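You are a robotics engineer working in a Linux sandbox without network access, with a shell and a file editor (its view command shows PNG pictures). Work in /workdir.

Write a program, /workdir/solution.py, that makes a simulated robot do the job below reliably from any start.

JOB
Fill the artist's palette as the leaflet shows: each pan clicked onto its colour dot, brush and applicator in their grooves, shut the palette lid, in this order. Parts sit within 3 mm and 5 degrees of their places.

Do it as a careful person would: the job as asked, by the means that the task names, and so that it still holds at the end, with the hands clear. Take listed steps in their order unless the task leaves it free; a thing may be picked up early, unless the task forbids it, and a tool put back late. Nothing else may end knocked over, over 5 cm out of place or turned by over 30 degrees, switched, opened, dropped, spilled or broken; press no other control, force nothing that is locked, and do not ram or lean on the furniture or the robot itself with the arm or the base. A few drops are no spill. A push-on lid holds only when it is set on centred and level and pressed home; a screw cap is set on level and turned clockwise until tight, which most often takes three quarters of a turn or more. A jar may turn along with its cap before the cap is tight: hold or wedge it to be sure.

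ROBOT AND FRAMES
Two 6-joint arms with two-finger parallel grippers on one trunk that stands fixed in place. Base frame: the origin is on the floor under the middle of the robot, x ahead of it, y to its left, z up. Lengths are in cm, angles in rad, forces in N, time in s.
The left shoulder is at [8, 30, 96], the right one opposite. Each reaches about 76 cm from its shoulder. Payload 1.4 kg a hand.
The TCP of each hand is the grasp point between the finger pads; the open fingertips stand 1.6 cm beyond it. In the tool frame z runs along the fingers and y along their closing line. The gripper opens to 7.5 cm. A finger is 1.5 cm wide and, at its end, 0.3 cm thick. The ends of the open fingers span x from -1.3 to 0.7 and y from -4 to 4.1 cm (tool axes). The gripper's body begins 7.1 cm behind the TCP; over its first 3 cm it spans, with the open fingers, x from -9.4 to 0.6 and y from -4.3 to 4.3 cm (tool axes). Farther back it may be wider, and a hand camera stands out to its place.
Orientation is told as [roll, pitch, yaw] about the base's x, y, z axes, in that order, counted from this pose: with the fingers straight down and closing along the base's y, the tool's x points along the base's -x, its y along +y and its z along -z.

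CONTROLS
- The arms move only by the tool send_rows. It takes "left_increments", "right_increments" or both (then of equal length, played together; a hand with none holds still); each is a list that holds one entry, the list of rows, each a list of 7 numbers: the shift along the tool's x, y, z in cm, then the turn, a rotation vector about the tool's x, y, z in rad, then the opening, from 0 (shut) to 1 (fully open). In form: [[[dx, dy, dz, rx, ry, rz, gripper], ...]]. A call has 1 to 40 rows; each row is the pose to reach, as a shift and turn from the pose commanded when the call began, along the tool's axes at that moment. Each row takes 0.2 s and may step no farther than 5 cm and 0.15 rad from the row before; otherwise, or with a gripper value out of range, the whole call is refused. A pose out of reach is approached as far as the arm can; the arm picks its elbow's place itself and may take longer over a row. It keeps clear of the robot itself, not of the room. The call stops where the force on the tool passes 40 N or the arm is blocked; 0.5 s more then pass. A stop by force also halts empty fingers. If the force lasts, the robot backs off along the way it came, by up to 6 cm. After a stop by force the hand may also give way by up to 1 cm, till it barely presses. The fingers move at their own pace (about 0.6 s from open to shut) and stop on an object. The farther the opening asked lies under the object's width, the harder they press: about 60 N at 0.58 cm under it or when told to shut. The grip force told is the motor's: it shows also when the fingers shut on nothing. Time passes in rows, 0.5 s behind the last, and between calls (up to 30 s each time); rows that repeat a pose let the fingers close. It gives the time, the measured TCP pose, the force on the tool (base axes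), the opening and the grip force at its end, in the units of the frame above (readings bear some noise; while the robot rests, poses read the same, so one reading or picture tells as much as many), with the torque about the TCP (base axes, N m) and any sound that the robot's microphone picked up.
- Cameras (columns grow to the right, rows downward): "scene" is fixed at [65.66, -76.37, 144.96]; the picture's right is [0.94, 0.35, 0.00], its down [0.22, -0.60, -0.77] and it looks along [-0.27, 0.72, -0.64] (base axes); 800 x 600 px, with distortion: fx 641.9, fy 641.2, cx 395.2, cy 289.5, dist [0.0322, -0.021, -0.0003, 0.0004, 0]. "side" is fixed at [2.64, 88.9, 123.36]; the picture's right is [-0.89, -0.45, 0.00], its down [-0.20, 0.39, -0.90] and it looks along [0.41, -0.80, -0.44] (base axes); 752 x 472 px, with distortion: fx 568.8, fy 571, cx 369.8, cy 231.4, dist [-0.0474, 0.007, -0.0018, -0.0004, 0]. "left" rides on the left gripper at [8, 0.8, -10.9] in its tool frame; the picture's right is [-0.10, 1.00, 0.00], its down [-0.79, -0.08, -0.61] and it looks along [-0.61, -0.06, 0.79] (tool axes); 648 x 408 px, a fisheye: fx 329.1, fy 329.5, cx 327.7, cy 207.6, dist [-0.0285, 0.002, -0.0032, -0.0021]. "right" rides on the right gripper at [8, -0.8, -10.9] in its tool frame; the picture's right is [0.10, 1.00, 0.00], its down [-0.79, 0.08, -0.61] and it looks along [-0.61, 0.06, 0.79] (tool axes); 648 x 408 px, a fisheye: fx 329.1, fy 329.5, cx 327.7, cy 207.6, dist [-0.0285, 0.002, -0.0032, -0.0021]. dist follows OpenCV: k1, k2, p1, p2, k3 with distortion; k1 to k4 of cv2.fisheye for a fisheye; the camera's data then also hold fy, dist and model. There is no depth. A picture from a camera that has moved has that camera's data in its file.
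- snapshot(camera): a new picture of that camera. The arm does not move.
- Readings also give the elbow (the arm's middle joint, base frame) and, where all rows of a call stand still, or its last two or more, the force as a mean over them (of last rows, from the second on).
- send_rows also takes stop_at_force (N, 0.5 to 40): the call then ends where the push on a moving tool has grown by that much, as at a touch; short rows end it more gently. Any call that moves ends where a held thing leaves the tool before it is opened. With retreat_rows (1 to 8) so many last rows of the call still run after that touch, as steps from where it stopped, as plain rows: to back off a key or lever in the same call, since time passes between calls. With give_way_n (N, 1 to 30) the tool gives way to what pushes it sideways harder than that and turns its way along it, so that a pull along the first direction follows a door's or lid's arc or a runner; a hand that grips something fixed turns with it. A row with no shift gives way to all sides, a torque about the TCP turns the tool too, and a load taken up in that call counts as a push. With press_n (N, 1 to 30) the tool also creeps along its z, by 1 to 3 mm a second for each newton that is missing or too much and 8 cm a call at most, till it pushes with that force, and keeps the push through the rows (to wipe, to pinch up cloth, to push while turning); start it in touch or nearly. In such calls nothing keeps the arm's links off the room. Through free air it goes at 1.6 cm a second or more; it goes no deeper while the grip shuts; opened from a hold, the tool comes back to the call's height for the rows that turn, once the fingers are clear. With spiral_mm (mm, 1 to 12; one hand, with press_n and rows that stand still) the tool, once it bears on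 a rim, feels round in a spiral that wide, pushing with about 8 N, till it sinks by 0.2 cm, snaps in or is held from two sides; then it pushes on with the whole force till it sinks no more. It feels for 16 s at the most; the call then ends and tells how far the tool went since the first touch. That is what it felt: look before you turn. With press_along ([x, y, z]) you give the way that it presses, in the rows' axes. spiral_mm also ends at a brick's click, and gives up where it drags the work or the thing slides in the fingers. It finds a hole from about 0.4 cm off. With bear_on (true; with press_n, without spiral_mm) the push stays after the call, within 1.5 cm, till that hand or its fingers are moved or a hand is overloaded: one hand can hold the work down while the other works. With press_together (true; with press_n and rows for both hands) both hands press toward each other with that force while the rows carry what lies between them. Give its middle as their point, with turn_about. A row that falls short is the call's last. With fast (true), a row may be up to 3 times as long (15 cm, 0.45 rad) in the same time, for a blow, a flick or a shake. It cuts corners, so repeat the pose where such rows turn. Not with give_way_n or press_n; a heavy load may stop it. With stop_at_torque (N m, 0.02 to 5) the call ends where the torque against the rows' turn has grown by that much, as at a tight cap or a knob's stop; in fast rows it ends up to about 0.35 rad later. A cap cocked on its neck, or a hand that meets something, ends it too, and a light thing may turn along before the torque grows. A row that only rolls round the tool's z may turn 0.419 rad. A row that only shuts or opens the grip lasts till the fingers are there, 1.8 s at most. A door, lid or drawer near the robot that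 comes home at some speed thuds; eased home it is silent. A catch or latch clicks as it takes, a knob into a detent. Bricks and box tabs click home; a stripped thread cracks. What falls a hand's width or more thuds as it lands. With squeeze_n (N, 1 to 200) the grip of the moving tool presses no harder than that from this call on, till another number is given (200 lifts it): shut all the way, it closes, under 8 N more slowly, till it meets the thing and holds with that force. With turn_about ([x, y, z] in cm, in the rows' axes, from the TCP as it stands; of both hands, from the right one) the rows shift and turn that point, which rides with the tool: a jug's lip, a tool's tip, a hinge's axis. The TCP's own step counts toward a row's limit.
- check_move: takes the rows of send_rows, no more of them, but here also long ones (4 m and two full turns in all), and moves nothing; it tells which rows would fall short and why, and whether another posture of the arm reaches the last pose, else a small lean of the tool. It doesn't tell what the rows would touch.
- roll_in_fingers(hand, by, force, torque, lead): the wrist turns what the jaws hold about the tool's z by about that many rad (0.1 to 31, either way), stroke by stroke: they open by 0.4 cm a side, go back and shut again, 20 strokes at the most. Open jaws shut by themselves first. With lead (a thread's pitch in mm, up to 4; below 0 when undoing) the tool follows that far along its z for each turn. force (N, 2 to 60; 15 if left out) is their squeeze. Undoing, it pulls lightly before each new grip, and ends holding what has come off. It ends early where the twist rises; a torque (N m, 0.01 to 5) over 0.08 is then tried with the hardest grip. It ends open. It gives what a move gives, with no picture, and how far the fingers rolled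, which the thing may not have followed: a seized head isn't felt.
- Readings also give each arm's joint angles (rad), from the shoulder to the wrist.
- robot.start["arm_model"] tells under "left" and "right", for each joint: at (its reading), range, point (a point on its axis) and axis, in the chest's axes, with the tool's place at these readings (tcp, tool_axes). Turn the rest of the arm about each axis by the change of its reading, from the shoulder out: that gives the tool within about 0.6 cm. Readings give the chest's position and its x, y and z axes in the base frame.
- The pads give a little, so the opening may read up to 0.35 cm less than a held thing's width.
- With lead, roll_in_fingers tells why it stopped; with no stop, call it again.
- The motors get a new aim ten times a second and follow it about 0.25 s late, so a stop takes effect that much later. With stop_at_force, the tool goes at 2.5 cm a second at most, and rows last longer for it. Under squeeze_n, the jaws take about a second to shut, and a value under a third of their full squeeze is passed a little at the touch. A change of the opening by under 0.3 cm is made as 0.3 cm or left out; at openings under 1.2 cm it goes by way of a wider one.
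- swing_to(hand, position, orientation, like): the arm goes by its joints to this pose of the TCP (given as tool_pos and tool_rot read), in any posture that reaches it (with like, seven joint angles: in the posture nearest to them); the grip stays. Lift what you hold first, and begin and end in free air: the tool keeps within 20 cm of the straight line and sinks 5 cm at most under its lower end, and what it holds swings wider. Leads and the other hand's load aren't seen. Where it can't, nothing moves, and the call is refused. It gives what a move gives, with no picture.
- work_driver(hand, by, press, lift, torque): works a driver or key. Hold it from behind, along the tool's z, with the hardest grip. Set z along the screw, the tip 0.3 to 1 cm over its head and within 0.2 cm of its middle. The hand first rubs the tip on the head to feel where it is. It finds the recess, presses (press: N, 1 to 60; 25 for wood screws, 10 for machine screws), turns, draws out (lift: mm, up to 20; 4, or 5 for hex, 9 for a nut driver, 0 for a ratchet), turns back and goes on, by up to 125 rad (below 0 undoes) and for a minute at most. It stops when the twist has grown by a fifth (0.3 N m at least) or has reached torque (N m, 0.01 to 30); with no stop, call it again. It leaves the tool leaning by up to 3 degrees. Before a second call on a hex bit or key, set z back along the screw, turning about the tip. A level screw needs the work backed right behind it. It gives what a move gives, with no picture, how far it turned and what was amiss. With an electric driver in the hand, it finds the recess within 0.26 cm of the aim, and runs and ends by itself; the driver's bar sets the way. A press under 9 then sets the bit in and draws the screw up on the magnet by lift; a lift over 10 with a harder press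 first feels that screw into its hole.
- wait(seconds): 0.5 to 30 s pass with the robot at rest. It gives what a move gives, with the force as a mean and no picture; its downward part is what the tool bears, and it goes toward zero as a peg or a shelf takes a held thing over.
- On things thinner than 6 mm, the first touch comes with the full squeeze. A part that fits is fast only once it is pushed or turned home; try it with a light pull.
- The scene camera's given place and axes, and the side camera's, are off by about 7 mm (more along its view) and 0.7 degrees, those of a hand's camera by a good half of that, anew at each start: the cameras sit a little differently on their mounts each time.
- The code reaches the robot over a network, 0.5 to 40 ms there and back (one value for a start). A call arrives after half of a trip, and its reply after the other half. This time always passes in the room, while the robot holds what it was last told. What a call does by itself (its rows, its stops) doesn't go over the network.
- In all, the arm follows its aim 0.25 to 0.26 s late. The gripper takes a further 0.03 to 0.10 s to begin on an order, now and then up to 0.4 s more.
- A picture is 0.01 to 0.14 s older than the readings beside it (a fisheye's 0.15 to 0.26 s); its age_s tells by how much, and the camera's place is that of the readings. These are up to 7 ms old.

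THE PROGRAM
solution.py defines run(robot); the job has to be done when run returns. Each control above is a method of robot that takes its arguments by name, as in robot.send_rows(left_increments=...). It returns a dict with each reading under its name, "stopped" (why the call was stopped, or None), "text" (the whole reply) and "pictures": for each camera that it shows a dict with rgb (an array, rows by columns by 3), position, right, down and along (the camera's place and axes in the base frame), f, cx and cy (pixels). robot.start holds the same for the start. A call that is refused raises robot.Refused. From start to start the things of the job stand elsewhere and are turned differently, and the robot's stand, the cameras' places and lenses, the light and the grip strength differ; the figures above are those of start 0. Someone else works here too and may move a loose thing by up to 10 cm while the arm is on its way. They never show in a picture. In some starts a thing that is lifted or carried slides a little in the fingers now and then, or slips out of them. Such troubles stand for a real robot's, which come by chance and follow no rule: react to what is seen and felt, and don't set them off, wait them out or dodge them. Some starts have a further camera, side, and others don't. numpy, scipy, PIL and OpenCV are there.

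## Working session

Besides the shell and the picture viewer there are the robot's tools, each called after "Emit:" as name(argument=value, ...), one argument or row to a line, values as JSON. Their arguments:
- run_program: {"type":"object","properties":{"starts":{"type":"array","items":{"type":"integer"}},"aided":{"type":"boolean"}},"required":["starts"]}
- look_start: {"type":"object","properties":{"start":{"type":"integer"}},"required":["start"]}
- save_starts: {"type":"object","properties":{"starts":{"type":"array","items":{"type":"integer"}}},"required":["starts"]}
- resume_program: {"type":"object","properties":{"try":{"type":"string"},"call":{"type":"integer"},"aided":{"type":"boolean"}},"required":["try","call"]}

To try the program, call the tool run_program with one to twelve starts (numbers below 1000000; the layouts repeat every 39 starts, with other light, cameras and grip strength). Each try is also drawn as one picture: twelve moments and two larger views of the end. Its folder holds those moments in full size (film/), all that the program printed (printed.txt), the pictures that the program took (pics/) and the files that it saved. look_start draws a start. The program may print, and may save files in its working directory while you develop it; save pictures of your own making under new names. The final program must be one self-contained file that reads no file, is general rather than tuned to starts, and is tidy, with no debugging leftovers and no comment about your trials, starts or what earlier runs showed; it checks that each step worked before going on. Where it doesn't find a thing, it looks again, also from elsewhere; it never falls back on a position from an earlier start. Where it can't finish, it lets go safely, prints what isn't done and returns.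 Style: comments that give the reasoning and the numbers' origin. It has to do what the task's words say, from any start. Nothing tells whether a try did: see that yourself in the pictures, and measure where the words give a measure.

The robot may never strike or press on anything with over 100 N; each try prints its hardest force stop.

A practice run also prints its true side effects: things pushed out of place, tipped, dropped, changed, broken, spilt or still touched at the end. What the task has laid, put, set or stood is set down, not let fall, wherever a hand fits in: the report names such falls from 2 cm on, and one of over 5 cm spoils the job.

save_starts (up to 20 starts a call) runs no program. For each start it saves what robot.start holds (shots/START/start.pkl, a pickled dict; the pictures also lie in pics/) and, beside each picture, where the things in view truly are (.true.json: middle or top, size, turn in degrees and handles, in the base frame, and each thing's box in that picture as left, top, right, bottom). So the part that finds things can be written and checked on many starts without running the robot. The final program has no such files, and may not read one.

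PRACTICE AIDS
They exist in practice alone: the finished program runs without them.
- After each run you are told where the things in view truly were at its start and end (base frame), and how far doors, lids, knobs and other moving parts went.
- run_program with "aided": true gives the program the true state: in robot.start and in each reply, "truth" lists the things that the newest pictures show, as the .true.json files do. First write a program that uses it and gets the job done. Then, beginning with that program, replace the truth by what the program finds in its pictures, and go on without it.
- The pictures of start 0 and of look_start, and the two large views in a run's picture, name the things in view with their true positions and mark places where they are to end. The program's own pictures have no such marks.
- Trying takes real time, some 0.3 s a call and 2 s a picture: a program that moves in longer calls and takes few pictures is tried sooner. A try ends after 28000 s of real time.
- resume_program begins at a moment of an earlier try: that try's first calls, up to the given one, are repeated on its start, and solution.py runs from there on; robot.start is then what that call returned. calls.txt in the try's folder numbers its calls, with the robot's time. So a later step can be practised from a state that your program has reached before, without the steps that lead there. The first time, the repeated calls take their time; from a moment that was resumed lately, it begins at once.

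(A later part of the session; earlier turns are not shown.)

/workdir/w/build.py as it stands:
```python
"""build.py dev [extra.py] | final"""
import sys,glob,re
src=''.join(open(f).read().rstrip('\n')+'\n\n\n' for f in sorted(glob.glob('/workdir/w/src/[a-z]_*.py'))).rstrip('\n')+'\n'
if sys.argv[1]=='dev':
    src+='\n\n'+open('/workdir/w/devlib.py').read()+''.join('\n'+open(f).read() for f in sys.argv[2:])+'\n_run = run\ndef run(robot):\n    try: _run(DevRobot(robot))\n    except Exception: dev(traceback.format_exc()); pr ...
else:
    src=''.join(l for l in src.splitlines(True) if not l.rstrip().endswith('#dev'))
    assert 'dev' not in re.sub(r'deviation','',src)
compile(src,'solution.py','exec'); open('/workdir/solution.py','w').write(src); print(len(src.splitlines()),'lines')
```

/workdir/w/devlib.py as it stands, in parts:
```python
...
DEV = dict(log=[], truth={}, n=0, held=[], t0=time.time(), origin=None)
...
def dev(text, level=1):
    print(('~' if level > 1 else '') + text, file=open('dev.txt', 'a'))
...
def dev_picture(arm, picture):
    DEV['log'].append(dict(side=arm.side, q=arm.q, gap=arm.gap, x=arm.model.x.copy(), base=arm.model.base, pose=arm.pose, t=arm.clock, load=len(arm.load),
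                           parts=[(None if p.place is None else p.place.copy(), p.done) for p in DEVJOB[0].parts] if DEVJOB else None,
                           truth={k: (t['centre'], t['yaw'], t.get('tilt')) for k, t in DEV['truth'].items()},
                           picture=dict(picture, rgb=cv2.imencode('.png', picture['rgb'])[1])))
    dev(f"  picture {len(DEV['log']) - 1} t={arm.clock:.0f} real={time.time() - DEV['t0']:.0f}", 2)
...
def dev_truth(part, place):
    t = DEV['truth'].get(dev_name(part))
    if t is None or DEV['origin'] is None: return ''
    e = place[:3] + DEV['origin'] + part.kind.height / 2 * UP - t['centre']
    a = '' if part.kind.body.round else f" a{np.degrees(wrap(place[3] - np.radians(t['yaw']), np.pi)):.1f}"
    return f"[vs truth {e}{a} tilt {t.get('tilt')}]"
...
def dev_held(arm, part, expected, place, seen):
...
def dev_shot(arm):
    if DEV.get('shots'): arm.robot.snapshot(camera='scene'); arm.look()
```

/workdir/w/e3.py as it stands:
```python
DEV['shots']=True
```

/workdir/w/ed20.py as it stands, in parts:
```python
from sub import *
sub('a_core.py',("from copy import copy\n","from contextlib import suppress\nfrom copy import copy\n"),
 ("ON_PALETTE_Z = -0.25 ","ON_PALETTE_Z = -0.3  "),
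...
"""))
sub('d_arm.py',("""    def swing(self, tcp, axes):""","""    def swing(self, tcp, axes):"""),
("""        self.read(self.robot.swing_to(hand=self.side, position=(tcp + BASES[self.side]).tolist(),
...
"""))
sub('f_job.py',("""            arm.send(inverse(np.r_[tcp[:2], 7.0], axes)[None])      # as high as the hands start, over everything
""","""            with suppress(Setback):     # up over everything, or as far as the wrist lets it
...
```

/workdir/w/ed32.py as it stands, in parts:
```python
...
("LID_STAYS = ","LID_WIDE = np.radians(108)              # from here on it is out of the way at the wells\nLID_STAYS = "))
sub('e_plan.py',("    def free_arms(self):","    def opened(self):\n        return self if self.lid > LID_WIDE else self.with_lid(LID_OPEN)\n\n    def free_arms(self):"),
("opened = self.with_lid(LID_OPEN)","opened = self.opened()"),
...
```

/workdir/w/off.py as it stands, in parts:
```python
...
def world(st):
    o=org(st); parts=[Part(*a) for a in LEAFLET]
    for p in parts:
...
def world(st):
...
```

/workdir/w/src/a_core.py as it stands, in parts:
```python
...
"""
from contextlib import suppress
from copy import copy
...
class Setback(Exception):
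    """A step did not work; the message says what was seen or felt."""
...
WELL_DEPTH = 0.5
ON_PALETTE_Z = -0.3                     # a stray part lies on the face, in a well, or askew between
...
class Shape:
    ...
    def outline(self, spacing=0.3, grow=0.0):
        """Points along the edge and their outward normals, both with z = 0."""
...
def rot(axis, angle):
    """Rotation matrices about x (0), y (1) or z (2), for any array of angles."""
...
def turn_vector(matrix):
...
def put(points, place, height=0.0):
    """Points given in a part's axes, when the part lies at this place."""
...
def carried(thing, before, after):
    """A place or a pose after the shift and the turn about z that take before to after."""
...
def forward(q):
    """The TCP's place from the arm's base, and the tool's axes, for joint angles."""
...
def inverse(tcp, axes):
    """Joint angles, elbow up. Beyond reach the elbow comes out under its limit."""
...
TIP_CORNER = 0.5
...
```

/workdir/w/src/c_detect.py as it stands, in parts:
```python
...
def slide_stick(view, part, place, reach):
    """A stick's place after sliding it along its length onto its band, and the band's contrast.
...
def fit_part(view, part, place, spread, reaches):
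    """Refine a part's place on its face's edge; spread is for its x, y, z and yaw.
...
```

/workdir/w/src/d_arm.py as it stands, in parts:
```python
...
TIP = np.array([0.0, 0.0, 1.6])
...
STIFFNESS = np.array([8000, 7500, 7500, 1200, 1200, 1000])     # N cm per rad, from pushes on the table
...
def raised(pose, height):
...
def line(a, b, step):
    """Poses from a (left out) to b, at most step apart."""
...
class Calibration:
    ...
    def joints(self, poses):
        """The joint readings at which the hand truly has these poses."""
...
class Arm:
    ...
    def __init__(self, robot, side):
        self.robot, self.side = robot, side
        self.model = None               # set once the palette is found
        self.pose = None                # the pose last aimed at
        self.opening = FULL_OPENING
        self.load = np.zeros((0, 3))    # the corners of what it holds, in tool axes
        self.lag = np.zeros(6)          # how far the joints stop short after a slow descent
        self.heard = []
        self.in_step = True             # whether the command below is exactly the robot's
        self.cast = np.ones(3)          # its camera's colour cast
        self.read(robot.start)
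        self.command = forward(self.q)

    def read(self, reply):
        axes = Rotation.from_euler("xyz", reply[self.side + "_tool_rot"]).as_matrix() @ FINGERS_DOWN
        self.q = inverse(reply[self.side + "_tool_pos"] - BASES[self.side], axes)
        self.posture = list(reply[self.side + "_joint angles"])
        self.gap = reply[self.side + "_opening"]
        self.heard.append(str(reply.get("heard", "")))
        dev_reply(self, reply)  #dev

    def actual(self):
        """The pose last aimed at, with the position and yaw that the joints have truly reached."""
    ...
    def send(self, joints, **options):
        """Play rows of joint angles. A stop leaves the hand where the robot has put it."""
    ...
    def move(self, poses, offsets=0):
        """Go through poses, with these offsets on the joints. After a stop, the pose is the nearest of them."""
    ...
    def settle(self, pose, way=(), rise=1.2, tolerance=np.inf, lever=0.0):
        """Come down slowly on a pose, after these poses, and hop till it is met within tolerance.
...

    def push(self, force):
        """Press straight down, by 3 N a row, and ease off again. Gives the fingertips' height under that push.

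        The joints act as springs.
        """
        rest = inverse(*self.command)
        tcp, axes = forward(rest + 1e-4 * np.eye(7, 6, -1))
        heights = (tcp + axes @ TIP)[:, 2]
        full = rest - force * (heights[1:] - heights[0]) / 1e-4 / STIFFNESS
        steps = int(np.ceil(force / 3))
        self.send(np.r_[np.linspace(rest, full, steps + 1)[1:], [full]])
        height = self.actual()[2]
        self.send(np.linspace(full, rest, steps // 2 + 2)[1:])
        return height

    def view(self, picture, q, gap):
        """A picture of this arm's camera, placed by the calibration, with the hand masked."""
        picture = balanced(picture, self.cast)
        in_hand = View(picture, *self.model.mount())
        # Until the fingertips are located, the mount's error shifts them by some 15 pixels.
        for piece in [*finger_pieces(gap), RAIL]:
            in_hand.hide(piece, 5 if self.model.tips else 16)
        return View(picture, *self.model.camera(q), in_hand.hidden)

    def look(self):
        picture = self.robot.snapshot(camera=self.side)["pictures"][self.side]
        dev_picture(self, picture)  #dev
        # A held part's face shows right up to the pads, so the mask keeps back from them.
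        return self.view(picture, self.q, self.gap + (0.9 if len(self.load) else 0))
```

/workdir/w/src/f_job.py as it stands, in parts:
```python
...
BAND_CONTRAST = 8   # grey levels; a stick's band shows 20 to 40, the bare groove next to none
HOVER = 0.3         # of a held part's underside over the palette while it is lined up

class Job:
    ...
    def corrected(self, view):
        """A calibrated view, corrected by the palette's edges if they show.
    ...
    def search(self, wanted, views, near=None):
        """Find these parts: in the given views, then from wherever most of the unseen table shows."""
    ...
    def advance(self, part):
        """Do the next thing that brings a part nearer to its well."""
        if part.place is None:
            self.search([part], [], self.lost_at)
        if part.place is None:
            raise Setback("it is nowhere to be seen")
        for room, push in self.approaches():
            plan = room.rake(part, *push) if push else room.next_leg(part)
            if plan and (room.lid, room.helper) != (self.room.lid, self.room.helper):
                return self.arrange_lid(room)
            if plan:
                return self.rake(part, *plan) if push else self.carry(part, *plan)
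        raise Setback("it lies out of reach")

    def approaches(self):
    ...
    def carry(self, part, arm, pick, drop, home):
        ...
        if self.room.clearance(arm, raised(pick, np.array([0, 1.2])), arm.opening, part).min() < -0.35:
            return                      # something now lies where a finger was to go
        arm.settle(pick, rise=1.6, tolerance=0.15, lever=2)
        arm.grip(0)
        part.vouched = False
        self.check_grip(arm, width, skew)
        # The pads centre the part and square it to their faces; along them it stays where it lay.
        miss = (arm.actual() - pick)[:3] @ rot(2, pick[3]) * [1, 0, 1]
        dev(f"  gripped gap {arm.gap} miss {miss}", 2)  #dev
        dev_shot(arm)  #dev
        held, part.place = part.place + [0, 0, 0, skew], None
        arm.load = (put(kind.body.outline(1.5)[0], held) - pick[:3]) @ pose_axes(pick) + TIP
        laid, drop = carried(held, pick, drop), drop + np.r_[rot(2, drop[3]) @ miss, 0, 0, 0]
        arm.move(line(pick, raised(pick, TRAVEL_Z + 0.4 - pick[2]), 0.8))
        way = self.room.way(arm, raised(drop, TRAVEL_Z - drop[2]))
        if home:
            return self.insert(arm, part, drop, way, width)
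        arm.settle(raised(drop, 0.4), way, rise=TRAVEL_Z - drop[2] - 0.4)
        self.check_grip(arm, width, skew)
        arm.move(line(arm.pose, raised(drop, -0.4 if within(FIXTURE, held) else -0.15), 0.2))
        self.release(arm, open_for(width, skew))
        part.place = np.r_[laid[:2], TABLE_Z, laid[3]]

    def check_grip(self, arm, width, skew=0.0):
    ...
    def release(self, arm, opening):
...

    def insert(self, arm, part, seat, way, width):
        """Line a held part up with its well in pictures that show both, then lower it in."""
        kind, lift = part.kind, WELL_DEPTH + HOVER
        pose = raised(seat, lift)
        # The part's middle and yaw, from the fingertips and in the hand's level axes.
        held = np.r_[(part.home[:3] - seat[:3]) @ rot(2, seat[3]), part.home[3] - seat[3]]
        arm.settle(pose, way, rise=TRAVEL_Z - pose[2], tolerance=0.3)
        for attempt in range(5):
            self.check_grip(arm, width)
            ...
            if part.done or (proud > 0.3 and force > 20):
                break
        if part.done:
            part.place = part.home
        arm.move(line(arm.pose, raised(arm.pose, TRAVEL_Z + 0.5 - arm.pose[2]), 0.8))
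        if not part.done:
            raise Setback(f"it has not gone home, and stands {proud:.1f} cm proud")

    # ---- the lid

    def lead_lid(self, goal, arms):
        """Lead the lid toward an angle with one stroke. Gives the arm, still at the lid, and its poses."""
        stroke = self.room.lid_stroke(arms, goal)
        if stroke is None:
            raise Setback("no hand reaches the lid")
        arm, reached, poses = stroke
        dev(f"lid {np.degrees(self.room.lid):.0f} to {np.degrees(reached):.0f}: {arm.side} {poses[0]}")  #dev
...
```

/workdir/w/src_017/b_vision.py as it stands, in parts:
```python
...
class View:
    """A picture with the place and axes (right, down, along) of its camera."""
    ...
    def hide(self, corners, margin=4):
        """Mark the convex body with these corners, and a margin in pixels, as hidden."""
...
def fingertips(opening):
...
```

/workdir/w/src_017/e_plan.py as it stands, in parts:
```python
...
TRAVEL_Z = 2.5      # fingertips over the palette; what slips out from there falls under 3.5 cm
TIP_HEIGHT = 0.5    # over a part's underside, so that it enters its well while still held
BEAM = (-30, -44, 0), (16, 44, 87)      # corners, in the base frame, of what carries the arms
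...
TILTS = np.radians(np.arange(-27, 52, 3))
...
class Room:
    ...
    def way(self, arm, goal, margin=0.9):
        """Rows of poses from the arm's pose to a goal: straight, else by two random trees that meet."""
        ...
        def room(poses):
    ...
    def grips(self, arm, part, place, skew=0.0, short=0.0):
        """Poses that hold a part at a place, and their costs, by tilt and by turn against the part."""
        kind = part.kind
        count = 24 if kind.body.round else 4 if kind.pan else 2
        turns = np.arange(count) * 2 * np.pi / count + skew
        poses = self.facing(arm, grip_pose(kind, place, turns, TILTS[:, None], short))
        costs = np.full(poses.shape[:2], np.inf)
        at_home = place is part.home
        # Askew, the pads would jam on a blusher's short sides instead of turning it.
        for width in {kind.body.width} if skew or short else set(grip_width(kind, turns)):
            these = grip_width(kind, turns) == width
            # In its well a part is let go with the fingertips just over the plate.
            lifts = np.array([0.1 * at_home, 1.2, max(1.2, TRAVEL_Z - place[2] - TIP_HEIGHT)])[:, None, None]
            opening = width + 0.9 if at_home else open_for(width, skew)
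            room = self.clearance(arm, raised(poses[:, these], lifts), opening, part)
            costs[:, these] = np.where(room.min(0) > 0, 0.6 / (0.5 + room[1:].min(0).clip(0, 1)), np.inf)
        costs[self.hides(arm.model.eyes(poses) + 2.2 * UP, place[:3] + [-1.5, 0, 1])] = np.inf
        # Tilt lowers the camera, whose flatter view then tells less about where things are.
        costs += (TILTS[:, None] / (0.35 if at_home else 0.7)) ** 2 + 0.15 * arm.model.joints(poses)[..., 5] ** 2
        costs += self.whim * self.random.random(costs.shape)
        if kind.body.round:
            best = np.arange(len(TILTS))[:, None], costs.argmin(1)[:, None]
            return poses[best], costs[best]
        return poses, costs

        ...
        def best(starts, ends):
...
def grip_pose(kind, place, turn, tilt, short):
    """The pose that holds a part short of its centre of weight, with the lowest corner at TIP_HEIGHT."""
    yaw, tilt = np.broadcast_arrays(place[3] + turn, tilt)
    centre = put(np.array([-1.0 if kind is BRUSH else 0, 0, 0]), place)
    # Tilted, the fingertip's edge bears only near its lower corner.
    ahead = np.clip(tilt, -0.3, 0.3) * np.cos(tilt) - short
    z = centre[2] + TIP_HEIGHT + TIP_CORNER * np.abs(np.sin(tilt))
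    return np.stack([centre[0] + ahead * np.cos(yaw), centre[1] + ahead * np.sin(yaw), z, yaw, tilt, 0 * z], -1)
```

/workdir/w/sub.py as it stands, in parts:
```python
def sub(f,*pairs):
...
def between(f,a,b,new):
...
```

```bash
cd /workdir/w && cat > ed21.py <<'E'
from sub import *
sub('a_core.py',("from contextlib import suppress","from contextlib import contextmanager, suppress"))
between('d_arm.py',"    def push(self","    def view(self",'''    @contextmanager
    def pushing(self, force):
        """Press straight down, by 3 N a row, and ease off at the end. The joints act as springs."""
        rest = inverse(*self.command)
        tcp, axes = forward(rest + 1e-4 * np.eye(7, 6, -1))
        heights = (tcp + axes @ TIP)[:, 2]
        full = rest - force * (heights[1:] - heights[0]) / 1e-4 / STIFFNESS
        steps = int(np.ceil(force / 3))
        self.send(np.r_[np.linspace(rest, full, steps + 1)[1:], [full, full]])
        yield
        self.send(np.linspace(full, rest, steps // 2 + 2)[1:])

''')
sub('d_arm.py',("""        picture = self.robot.snapshot(camera=self.side)["pictures"][self.side]
        dev_picture(self, picture)  #dev
""","""        reply = self.robot.snapshot(camera=self.side)
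        picture = reply["pictures"][self.side]
        self.heard += str(reply.get("heard", ""))
        dev_picture(self, picture)  #dev
        if reply.get("heard"): dev(f"HEARD in snapshot {reply['heard']}")  #dev
"""),
('self.heard.append(str(reply.get("heard", "")))','self.heard += str(reply.get("heard", ""))'),
("        self.heard = []\n",'        self.heard = ""                 # the sounds since this was last cleared\n'))
sub('e_plan.py',("TIP_HEIGHT = 0.5    # over a part's underside, so that it enters its well while still held",
 "GRIP_DEPTH = 0.5    # of the fingertips under a part's top, so that it enters its well while still held"),
 ("TRAVEL_Z - place[2] - TIP_HEIGHT)","TRAVEL_Z - place[2] - kind.height + GRIP_DEPTH)"),
 ("with the lowest corner at TIP_HEIGHT","with the lowest corner at GRIP_DEPTH"),
 ("z = centre[2] + TIP_HEIGHT + TIP_CORNER","z = centre[2] + kind.height - GRIP_DEPTH + TIP_CORNER"),
 ("""        # Tilt lowers the camera, whose flatter view then tells less about where things are.
        costs += (TILTS[:, None] / (0.35 if at_home else 0.7)) ** 2 + 0.15 * arm.model.joints(poses)[..., 5] ** 2
        costs += self.whim * self.random.random(costs.shape)
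""","""        # Outward tilt lowers the camera, whose flatter view then tells less about where things are,
        # and with the elbow under 0.95 rad the hand settles ever less evenly. Both matter most at the wells.
        q = arm.model.joints(poses)
        strain = (poses[..., 4] / np.where(poses[..., 4] > 0, 0.25, 0.45)) ** 2 + ((0.95 - q[..., 2]).clip(0) / 0.18) ** 2
        costs += strain * (1 if at_home else 0.15) + 0.15 * q[..., 5] ** 2 + self.whim * self.random.random(costs.shape)
"""),
 ("lifts = np.array([0.1 * at_home, 1.2,","lifts = np.array([0.15 * at_home, 1.2,"))
sub('f_job.py',("""        raise Setback("it lies out of reach")
""","""        self.search([part], [], part.place)     # a poor view may have misplaced it
        raise Setback("it lies out of reach")
"""),
("""        laid, drop = carried(held, pick, drop), drop + np.r_[rot(2, drop[3]) @ miss, 0, 0, 0]
""","""        laid, drop = carried(held, pick, drop), drop + np.r_[rot(2, drop[3]) @ miss, 0, 0, 0]
"""),
("""        way = self.room.way(arm, raised(drop, TRAVEL_Z - drop[2]))
        if home:
            return self.insert(arm, part, drop, way, width)
        arm.settle(raised(drop, 0.4), way, rise=TRAVEL_Z - drop[2] - 0.4)
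        self.check_grip(arm, width, skew)
""","""        lift = WELL_DEPTH + HOVER if home else 0.4
        arm.settle(raised(drop, lift), self.room.way(arm, raised(drop, TRAVEL_Z - drop[2])),
                   rise=max(0.8, TRAVEL_Z - drop[2] - lift), tolerance=0.3 if home else np.inf)
        if home:
            return self.seat(arm, part, drop, width)
        self.check_grip(arm, width, skew)
"""))
between('f_job.py',"    def insert(self","    # ---- the lid",'''    def seat(self, arm, part, pose, width):
        """Put a held part into its well, for which this is the pose, and press it home."""
        arm.heard = ""
        try:
            self.insert(arm, part, (part.home, pose), width)
            self.release(arm, width + 0.9)
            if not (part.kind.pan and "snap" in arm.heard):
                self.press_home(arm, part, pose)
        finally:
            # Whatever else happened, a pan that has snapped is never gripped again: it would lift the palette.
            part.done |= part.kind.pan and "snap" in arm.heard
            if part.done:
                part.place = part.home

    def look_round(self, arm, part, place):
        """The hand's view and pose as the palette shows them, leaving aside what a part at this place covers."""
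        view, pose = arm.look(), arm.actual()
        rims = View(view.picture, view.position, view.axes, view.hidden.copy())
        rims.hide(np.concatenate([put(part.kind.body.outline(0.8, 0.3)[0], place, z) for z in (0, part.kind.height)]))
        fixed = self.corrected(rims)
        turn = fixed.axes @ view.axes.T
        pose[:4] = *(fixed.position + turn @ (pose[:3] - view.position)), pose[3] + turn_vector(turn)[2]
        return View(view.picture, fixed.position, fixed.axes, view.hidden), pose

    def see_held(self, arm, part, hold, bearing=False):
        """A hold is a part's place and the hand's pose that goes with it. Gives the present one, as seen.

        One picture can't tell near and high from far and low, unless the part is bearing on the well's rim.
        """
        view, pose = self.look_round(arm, part, carried(*hold, arm.actual()))
        expected, spread = carried(*hold, pose), (0.25, 0.25, 0.06, 0.01)
        dev(f"  bearing at {expected[2]:.2f} {dev_truth(part, expected)}", 1 + (expected[2] < -0.25)) if bearing else 0  #dev
        if bearing and expected[2] > RIM_Z:
            expected[2], spread = 0.0, (0.3, 0.3, 0.01, 0.01)
        if part.kind.pan:
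            place, share = fit_part(view, part, expected, spread, (10, 6, 3, 2, 2))
        else:
            place, share = slide_stick(view, part, expected, 2.0)
        if share < (0.3 if part.kind.pan else BAND_CONTRAST):
            place = expected
        dev(f"  held at {(place - part.home) * [1, 1, 1, 57.3 * (part.kind.lever > 0)]} share {share:.2f} inhand {np.r_[(place - expected)[:3] @ rot(2, pose[3]), 57.3 * (place - expected)[3]]} model {(pose - arm.actual())[:3]} {dev_truth(part, place)}", 1 + (share > 0.25 and np.linalg.norm(place - expected) < 0.3 and not (bearing and expected[2] == 0)))  #dev
        dev_held(arm, part, expected, place, place)  #dev
        return place, pose

    def insert(self, arm, part, hold, width):
        """Line a held part up with its well in pictures that show both, and lower it till it is seen to enter."""
        lever, hover = part.kind.lever, part.home + [0, 0, WELL_DEPTH + HOVER, 0]
        misses = 0
        for looks in range(12):
            self.check_grip(arm, width)
            hold = self.see_held(arm, part, hold)
            error = (hover - hold[0]) * [1, 1, 1, lever > 0]
            # The rims lead in by half a millimetre more than the wells' own room.
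            if np.linalg.norm(error * [1, 1, 0, lever]) < 0.06 + 0.015 * looks or looks == 11:
                bottom = raised(arm.pose, part.home[2] - hold[0][2] - 0.1)
                arm.move(line(arm.pose, bottom, 0.2))
                with arm.pushing(4):
                    hold = self.see_held(arm, part, hold, bearing=True)
                misses += 1
                if hold[0][2] < RIM_Z or misses == 3:
                    return
                error = (hover - hold[0]) * [1, 1, 1, lever > 0]
            arm.settle(carried(arm.actual(), hold[0], hold[0] + error), tolerance=0.05, lever=lever)

    def press_home(self, arm, part, pose):
        """See that a part lies at its well, then press it down with the shut fingertips."""
        kind = part.kind
        view, _ = self.look_round(arm, part, part.home + [0, 0, 0.3, 0])
        start = part.home + [0, 0, 0.1 * kind.pan, 0]           # a pan stands on its catch till it is pressed
        place, share = fit_part(view, part, start, (0.3, 0.3, 0.02, 0.03), (8, 5, 3, 2))
        error = np.linalg.norm((place - part.home) * [1, 1, 0, kind.lever])
        dev(f"  released after {sum(h['name'] == part.name for h in DEV['held'])}: err {place - start} share {share:.2f} {dev_truth(part, place)}", 1 + (error < 0.15 and share > 0.3))  #dev
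        part.place, part.vouched = np.r_[place[:2], ON_PALETTE_Z, place[3]], True
        # Pressed, a pan finds its way in from several millimetres off.
        if error > (0.8 if kind.pan else 0.35):
            raise Setback(f"it lies {error:.1f} cm off its well")
        if not kind.pan and slide_stick(view, part, part.home, 0.6)[1] < BAND_CONTRAST:
            part.place = None
            raise Setback("it does not show in its groove")
        top = part.home[2] + kind.height + TIP_CORNER * abs(np.sin(pose[4]))
        arm.opening = 0
        arm.settle(raised(pose, top + 0.5 - pose[2]), rise=1.2)
        arm.move(line(arm.pose, raised(arm.pose, -0.55), 0.2))
        if kind.pan:
            # Most pans snap at 16 N, but the joints' friction may take half of a push.
            for force in (16, 23, 30, 36):
                with arm.pushing(force):
                    dev(f"  push {force} heard {arm.heard}", 1 + (force <= 16))  #dev
                if "snap" in arm.heard:
                    break
        else:
            with arm.pushing(7):
                proud = self.look_round(arm, part, part.home)[1][2] - top
                dev(f"  stick proud {proud:.2f} {dev_truth(part, part.home)}")  #dev
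            part.done = proud < 0.15    # with one end on the rim it holds the fingertips 0.25 higher
        arm.move(line(arm.pose, raised(arm.pose, TRAVEL_Z + 0.5 - arm.pose[2]), 0.8))
        if not (part.done or "snap" in arm.heard):
            raise Setback("it has not gone home")

''')
sub('f_job.py',("HOVER = 0.3 ","RIM_Z = -0.15       # a held part's underside that gets lower than this has entered its well\nHOVER = 0.3 "))
E
python ed21.py && cd .. && sed -i "s/t\['centre'\], t\['yaw'\], t.get('tilt')) for k, t in DEV\['truth'\].items()}/t['centre'], t.get('yaw'), t.get('tilt')) for k, t in DEV['truth'].items()}/; s/if reply.get('heard') and 'snap' not in str(reply\['heard'\]): dev(f\"HEARD {reply\['heard'\]} t={arm.clock}\")/if reply.get('heard'): dev(f\"HEARD {reply['heard']} t={arm.clock}\", 1 + ('snap' in str(reply['heard'])))/; s/dev(f\"STOP {reply\['text'\]\[:400\]}\")/dev(f\"STOP {reply['stopped'][:90]} F {arm.force}\")/" w/devlib.py && grep -n "HEARD\|STOP\|get('yaw')" w/devlib.py | cut -c1-150 && grep -n TIP_HEIGHT w/src/*.py; python w/build.py dev && cat w/p8.py
```

```text
9:    if reply.get('heard'): dev(f"HEARD {reply['heard']} t={arm.clock}", 1 + ('snap' in str(reply['heard'])))
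10:    if reply.get('stopped'): dev(f"STOP {reply['stopped'][:90]} F {arm.force}")
14:                           truth={k: (t['centre'], t.get('yaw'), t.get('tilt')) for k, t in DEV['truth'].items()},
2150 lines
from off import *
from multiprocessing import Pool
def job(st):
    o,parts,room,arms=world(st); J=Job.__new__(Job); J.room=room; J.arms=arms; J.parts=parts; txt=[]; t0=time.time()
    def carry(part,arm,pick,drop,home):
        if home: part.done=True; tl.append(np.degrees(pick[4])); part.place=part.home; return
        skew=0 if part.kind.body.round else wrap(pick[3]-part.place[3],np.pi/2)
        txt.append(f'relay{np.degrees(pick[4]):.0f}'+('' if part.kind.body.round else f'/{np.degrees(skew):.0f}/{np.linalg.norm((pick-part.place.tolist().__add__([0,0]))[:2]):.1f}'))
        part.place=carried(part.place+[0,0,0,skew],pick,drop)
    def slide(part,arm,poses):
        txt.append(f'[{part.name} {part.place[:2].round()} {arm.side[0]} rake {(poses[-1]-poses[0])[:2].round()} {np.degrees(poses[0,3:]).round()}]'); part.place=part.place+np.r_[(poses[-1]-poses[1])[:3],0]
    def arrange(r):
        room.lid,room.helper,room.stroke=r.lid,r.helper,r.stroke; txt.append(f'LID{np.degrees(r.lid):.0f}'+(r.helper.side[0] if r.helper else ''))
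    J.carry,J.rake,J.arrange_lid=carry,slide,arrange; tl=[]
    for p in parts:
        for _ in range(12):
            if p.place is None or p.done: break
            try: J.advance(p)
            except Setback as s: txt.append(f'FAIL {p.name} {p.place[:2].round()}'); break
        else: txt.append(f'LOOP {p.name}')
        p.place=p.home; p.done=True
    return f'{st} {time.time()-t0:.0f}s tilt{max(tl):.0f} '+' '.join(txt)
if __name__=='__main__':
    for t in Pool(2).imap(job,[int(a) for a in sys.argv[1:]] or range(39)): print(t,flush=True)
```

```bash
cd /workdir/w && cat > ed22.py <<'E'
from sub import *
between('f_job.py',"        misses = 0\n","    def press_home(",'''        tries = 0
        for looks in range(12):
            self.check_grip(arm, width)
            hold, reached = self.see_held(arm, part, hold), arm.actual()
            # The rims lead in by half a millimetre more than the wells' own room.
            if np.linalg.norm((hover - hold[0]) * [1, 1, 0, lever]) < 0.06 + 0.015 * looks or looks == 11:
                arm.move(line(arm.pose, raised(arm.pose, part.home[2] - hold[0][2] - 0.1), 0.2))
                with arm.pushing(4):
                    hold, reached = self.see_held(arm, part, hold, bearing=True), arm.actual()
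                tries += 1
                if hold[0][2] < RIM_Z or tries == 3 or looks == 11:
                    return
            goal = hover if lever else np.r_[hover[:3], hold[0][3]]
            arm.settle(carried(reached, hold[0], goal), tolerance=0.05, lever=lever)

''')
E
python ed22.py && cd .. && python w/build.py dev && sed -i 's/J.carry,J.rake,J.arrange_lid=carry,slide,arrange;/J.carry,J.rake,J.arrange_lid=carry,slide,arrange; J.search=lambda *a:0;/' w/p8.py && time python w/p8.py 36 2 7 1 29 19 | cut -c1-400
```

```text
2148 lines
36 28s tilt3 relay39 relay0 LID73 relay51 LID130 relay24/-0/0.3 relay39/0/1.2 relay-3/0/0.1
2 26s tilt30 LID85 relay48 LID130 relay15 relay39 relay0 relay15 relay-6/0/0.9 relay18/0/0.3
7 9s tilt30 relay6 relay12 relay45
1 14s tilt9 relay12 relay39/-0/0.2 relay6/0/0.1
29 37s tilt33 relay0 relay0 relay0 LID100 relay51/0/1.1 LID130 relay51/-0/1.1 relay15/-0/0.3
19 15s tilt33 relay0 relay6 relay45 relay39/0/0.2 relay30/0/1.3 relay-24/17/0.3
real	1m12.768s
user	2m1.242s
sys	0m6.586s
```

```bash
cd /workdir && cat > w/p18.py <<'E'
from off import *
for st in (36,2,19,7):
    o,parts,room,arms=world(st); print(st,o)
    for p in parts: p.place=None
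    for i in (0,1,2,3,7,12,13,14):
        p=parts[i]; best=[]
        for a in arms:
            P,C=room.grips(a,p,p.home); k=np.unravel_index(C.argmin(),C.shape); q=a.model.joints(P[k])
            best.append(f"{a.side[0]} c{C[k]:.1f} t{np.degrees(P[k][4]):.0f} e{np.degrees(q[2]):.0f} r{np.degrees(q[5]):.0f}" if np.isfinite(C[k]) else '-')
        print('  ',p.name,best)
E
python w/p18.py
```

```text
36 [53.25  9.75 75.37]
   cream pan ['l c2.0 t-24 e49 r103', 'r c9.6 t42 e47 r-6']
   beige pan ['l c3.4 t24 e50 r4', 'r c7.2 t36 e47 r5']
   orange pan ['l c4.7 t27 e46 r1', 'r c5.6 t30 e45 r2']
   brown pan ['l c6.0 t33 e49 r-3', 'r c2.6 t-27 e47 r-113']
   black pan ['l c1.9 t-24 e53 r-117', 'r c1.2 t-12 e53 r-113']
   pink blusher ['l c12.7 t48 e44 r-33', 'r c2.7 t-27 e46 r102']
   orange blusher ['l c8.7 t39 e45 r-38', 'r c0.9 t0 e54 r110']
   brown blusher ['l c5.7 t30 e45 r-42', 'r c0.6 t0 e55 r-59']
2 [53.25  4.75 75.37]
   cream pan ['l c1.9 t-24 e53 r115', 'r c6.8 t36 e51 r4']
   beige pan ['l c4.8 t30 e52 r-0', 'r c5.1 t30 e49 r1']
   orange pan ['l c6.4 t33 e46 r-3', 'r c2.2 t-27 e51 r-114']
   brown pan ['l c8.4 t39 e46 r-6', 'r c2.9 t-27 e45 r103']
   black pan ['l c5.7 t33 e52 r6', 'r c0.9 t-6 e54 r-103']
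   pink blusher ['-', 'r c2.1 t-21 e47 r97']
   orange blusher ['-', 'r c0.9 t9 e52 r18']
   brown blusher ['l c10.2 t42 e43 r42', 'r c0.4 t0 e54 r19']
19 [53.25 14.75 75.37]
   cream pan ['l c1.1 t-6 e53 r-116', 'r c13.4 t51 e48 r-2']
   beige pan ['l c1.7 t-21 e50 r105', 'r c10.3 t42 e43 r-5']
   orange pan ['l c3.2 t-27 e43 r-104', 'r c7.8 t36 e44 r5']
   brown pan ['l c3.3 t-27 e43 r113', 'r c5.8 t33 e52 r2']
   black pan ['l c1.3 t-12 e52 r-113', 'r c3.5 t24 e48 r4']
   pink blusher ['l c8.2 t39 e48 r-31', 'r c4.4 t-27 e39 r107']
   orange blusher ['l c5.1 t30 e49 r-35', 'r c1.1 t-9 e52 r112']
   brown blusher ['l c2.9 t21 e49 r-38', 'r c1.1 t-6 e71 r115']
7 [53.25 14.75 75.37]
   cream pan ['l c1.1 t-6 e53 r-116', 'r c13.4 t51 e48 r-2']
   beige pan ['l c1.7 t-21 e50 r105', 'r c10.3 t42 e43 r-5']
   orange pan ['l c3.2 t-27 e43 r-104', 'r c7.8 t36 e44 r5']
   brown pan ['l c3.3 t-27 e43 r113', 'r c5.8 t33 e52 r2']
   black pan ['l c1.3 t-12 e52 r-113', 'r c3.5 t24 e48 r4']
   pink blusher ['l c8.2 t39 e48 r-31', 'r c4.4 t-27 e39 r107']
   orange blusher ['l c5.1 t30 e49 r-35', 'r c1.1 t-9 e52 r112']
   brown blusher ['l c2.9 t21 e49 r-38', 'r c1.1 t-6 e71 r115']
```

```bash
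cd /workdir/w && python - <<'E'
from sub import *
sub('f_job.py',("""miss {miss}", 2)  #dev
        dev_shot(arm)  #dev
""","""miss {miss}", 2)  #dev
"""))
E
cd .. && python w/build.py dev w/e3.py && cat > w/lg.sh <<'E'
#!/bin/bash
# short view of a run's log
for f in runs/$1*/dev.txt; do echo "== $f"; grep -v '^~\|^  cal\|^model\|^   resid\|^parts off\|^search\|^palette score\|^origin\|^leaflet' $f | awk '/^[a-z ]*: (left|right) \[/{h=$0;next} {if(h){print h;h=""} print}' | sed 's/the commanded pose.*//' | cut -c1-${2:-170} | head -${3:-40}; done
E
chmod +x w/lg.sh
```

```text
2149 lines
```

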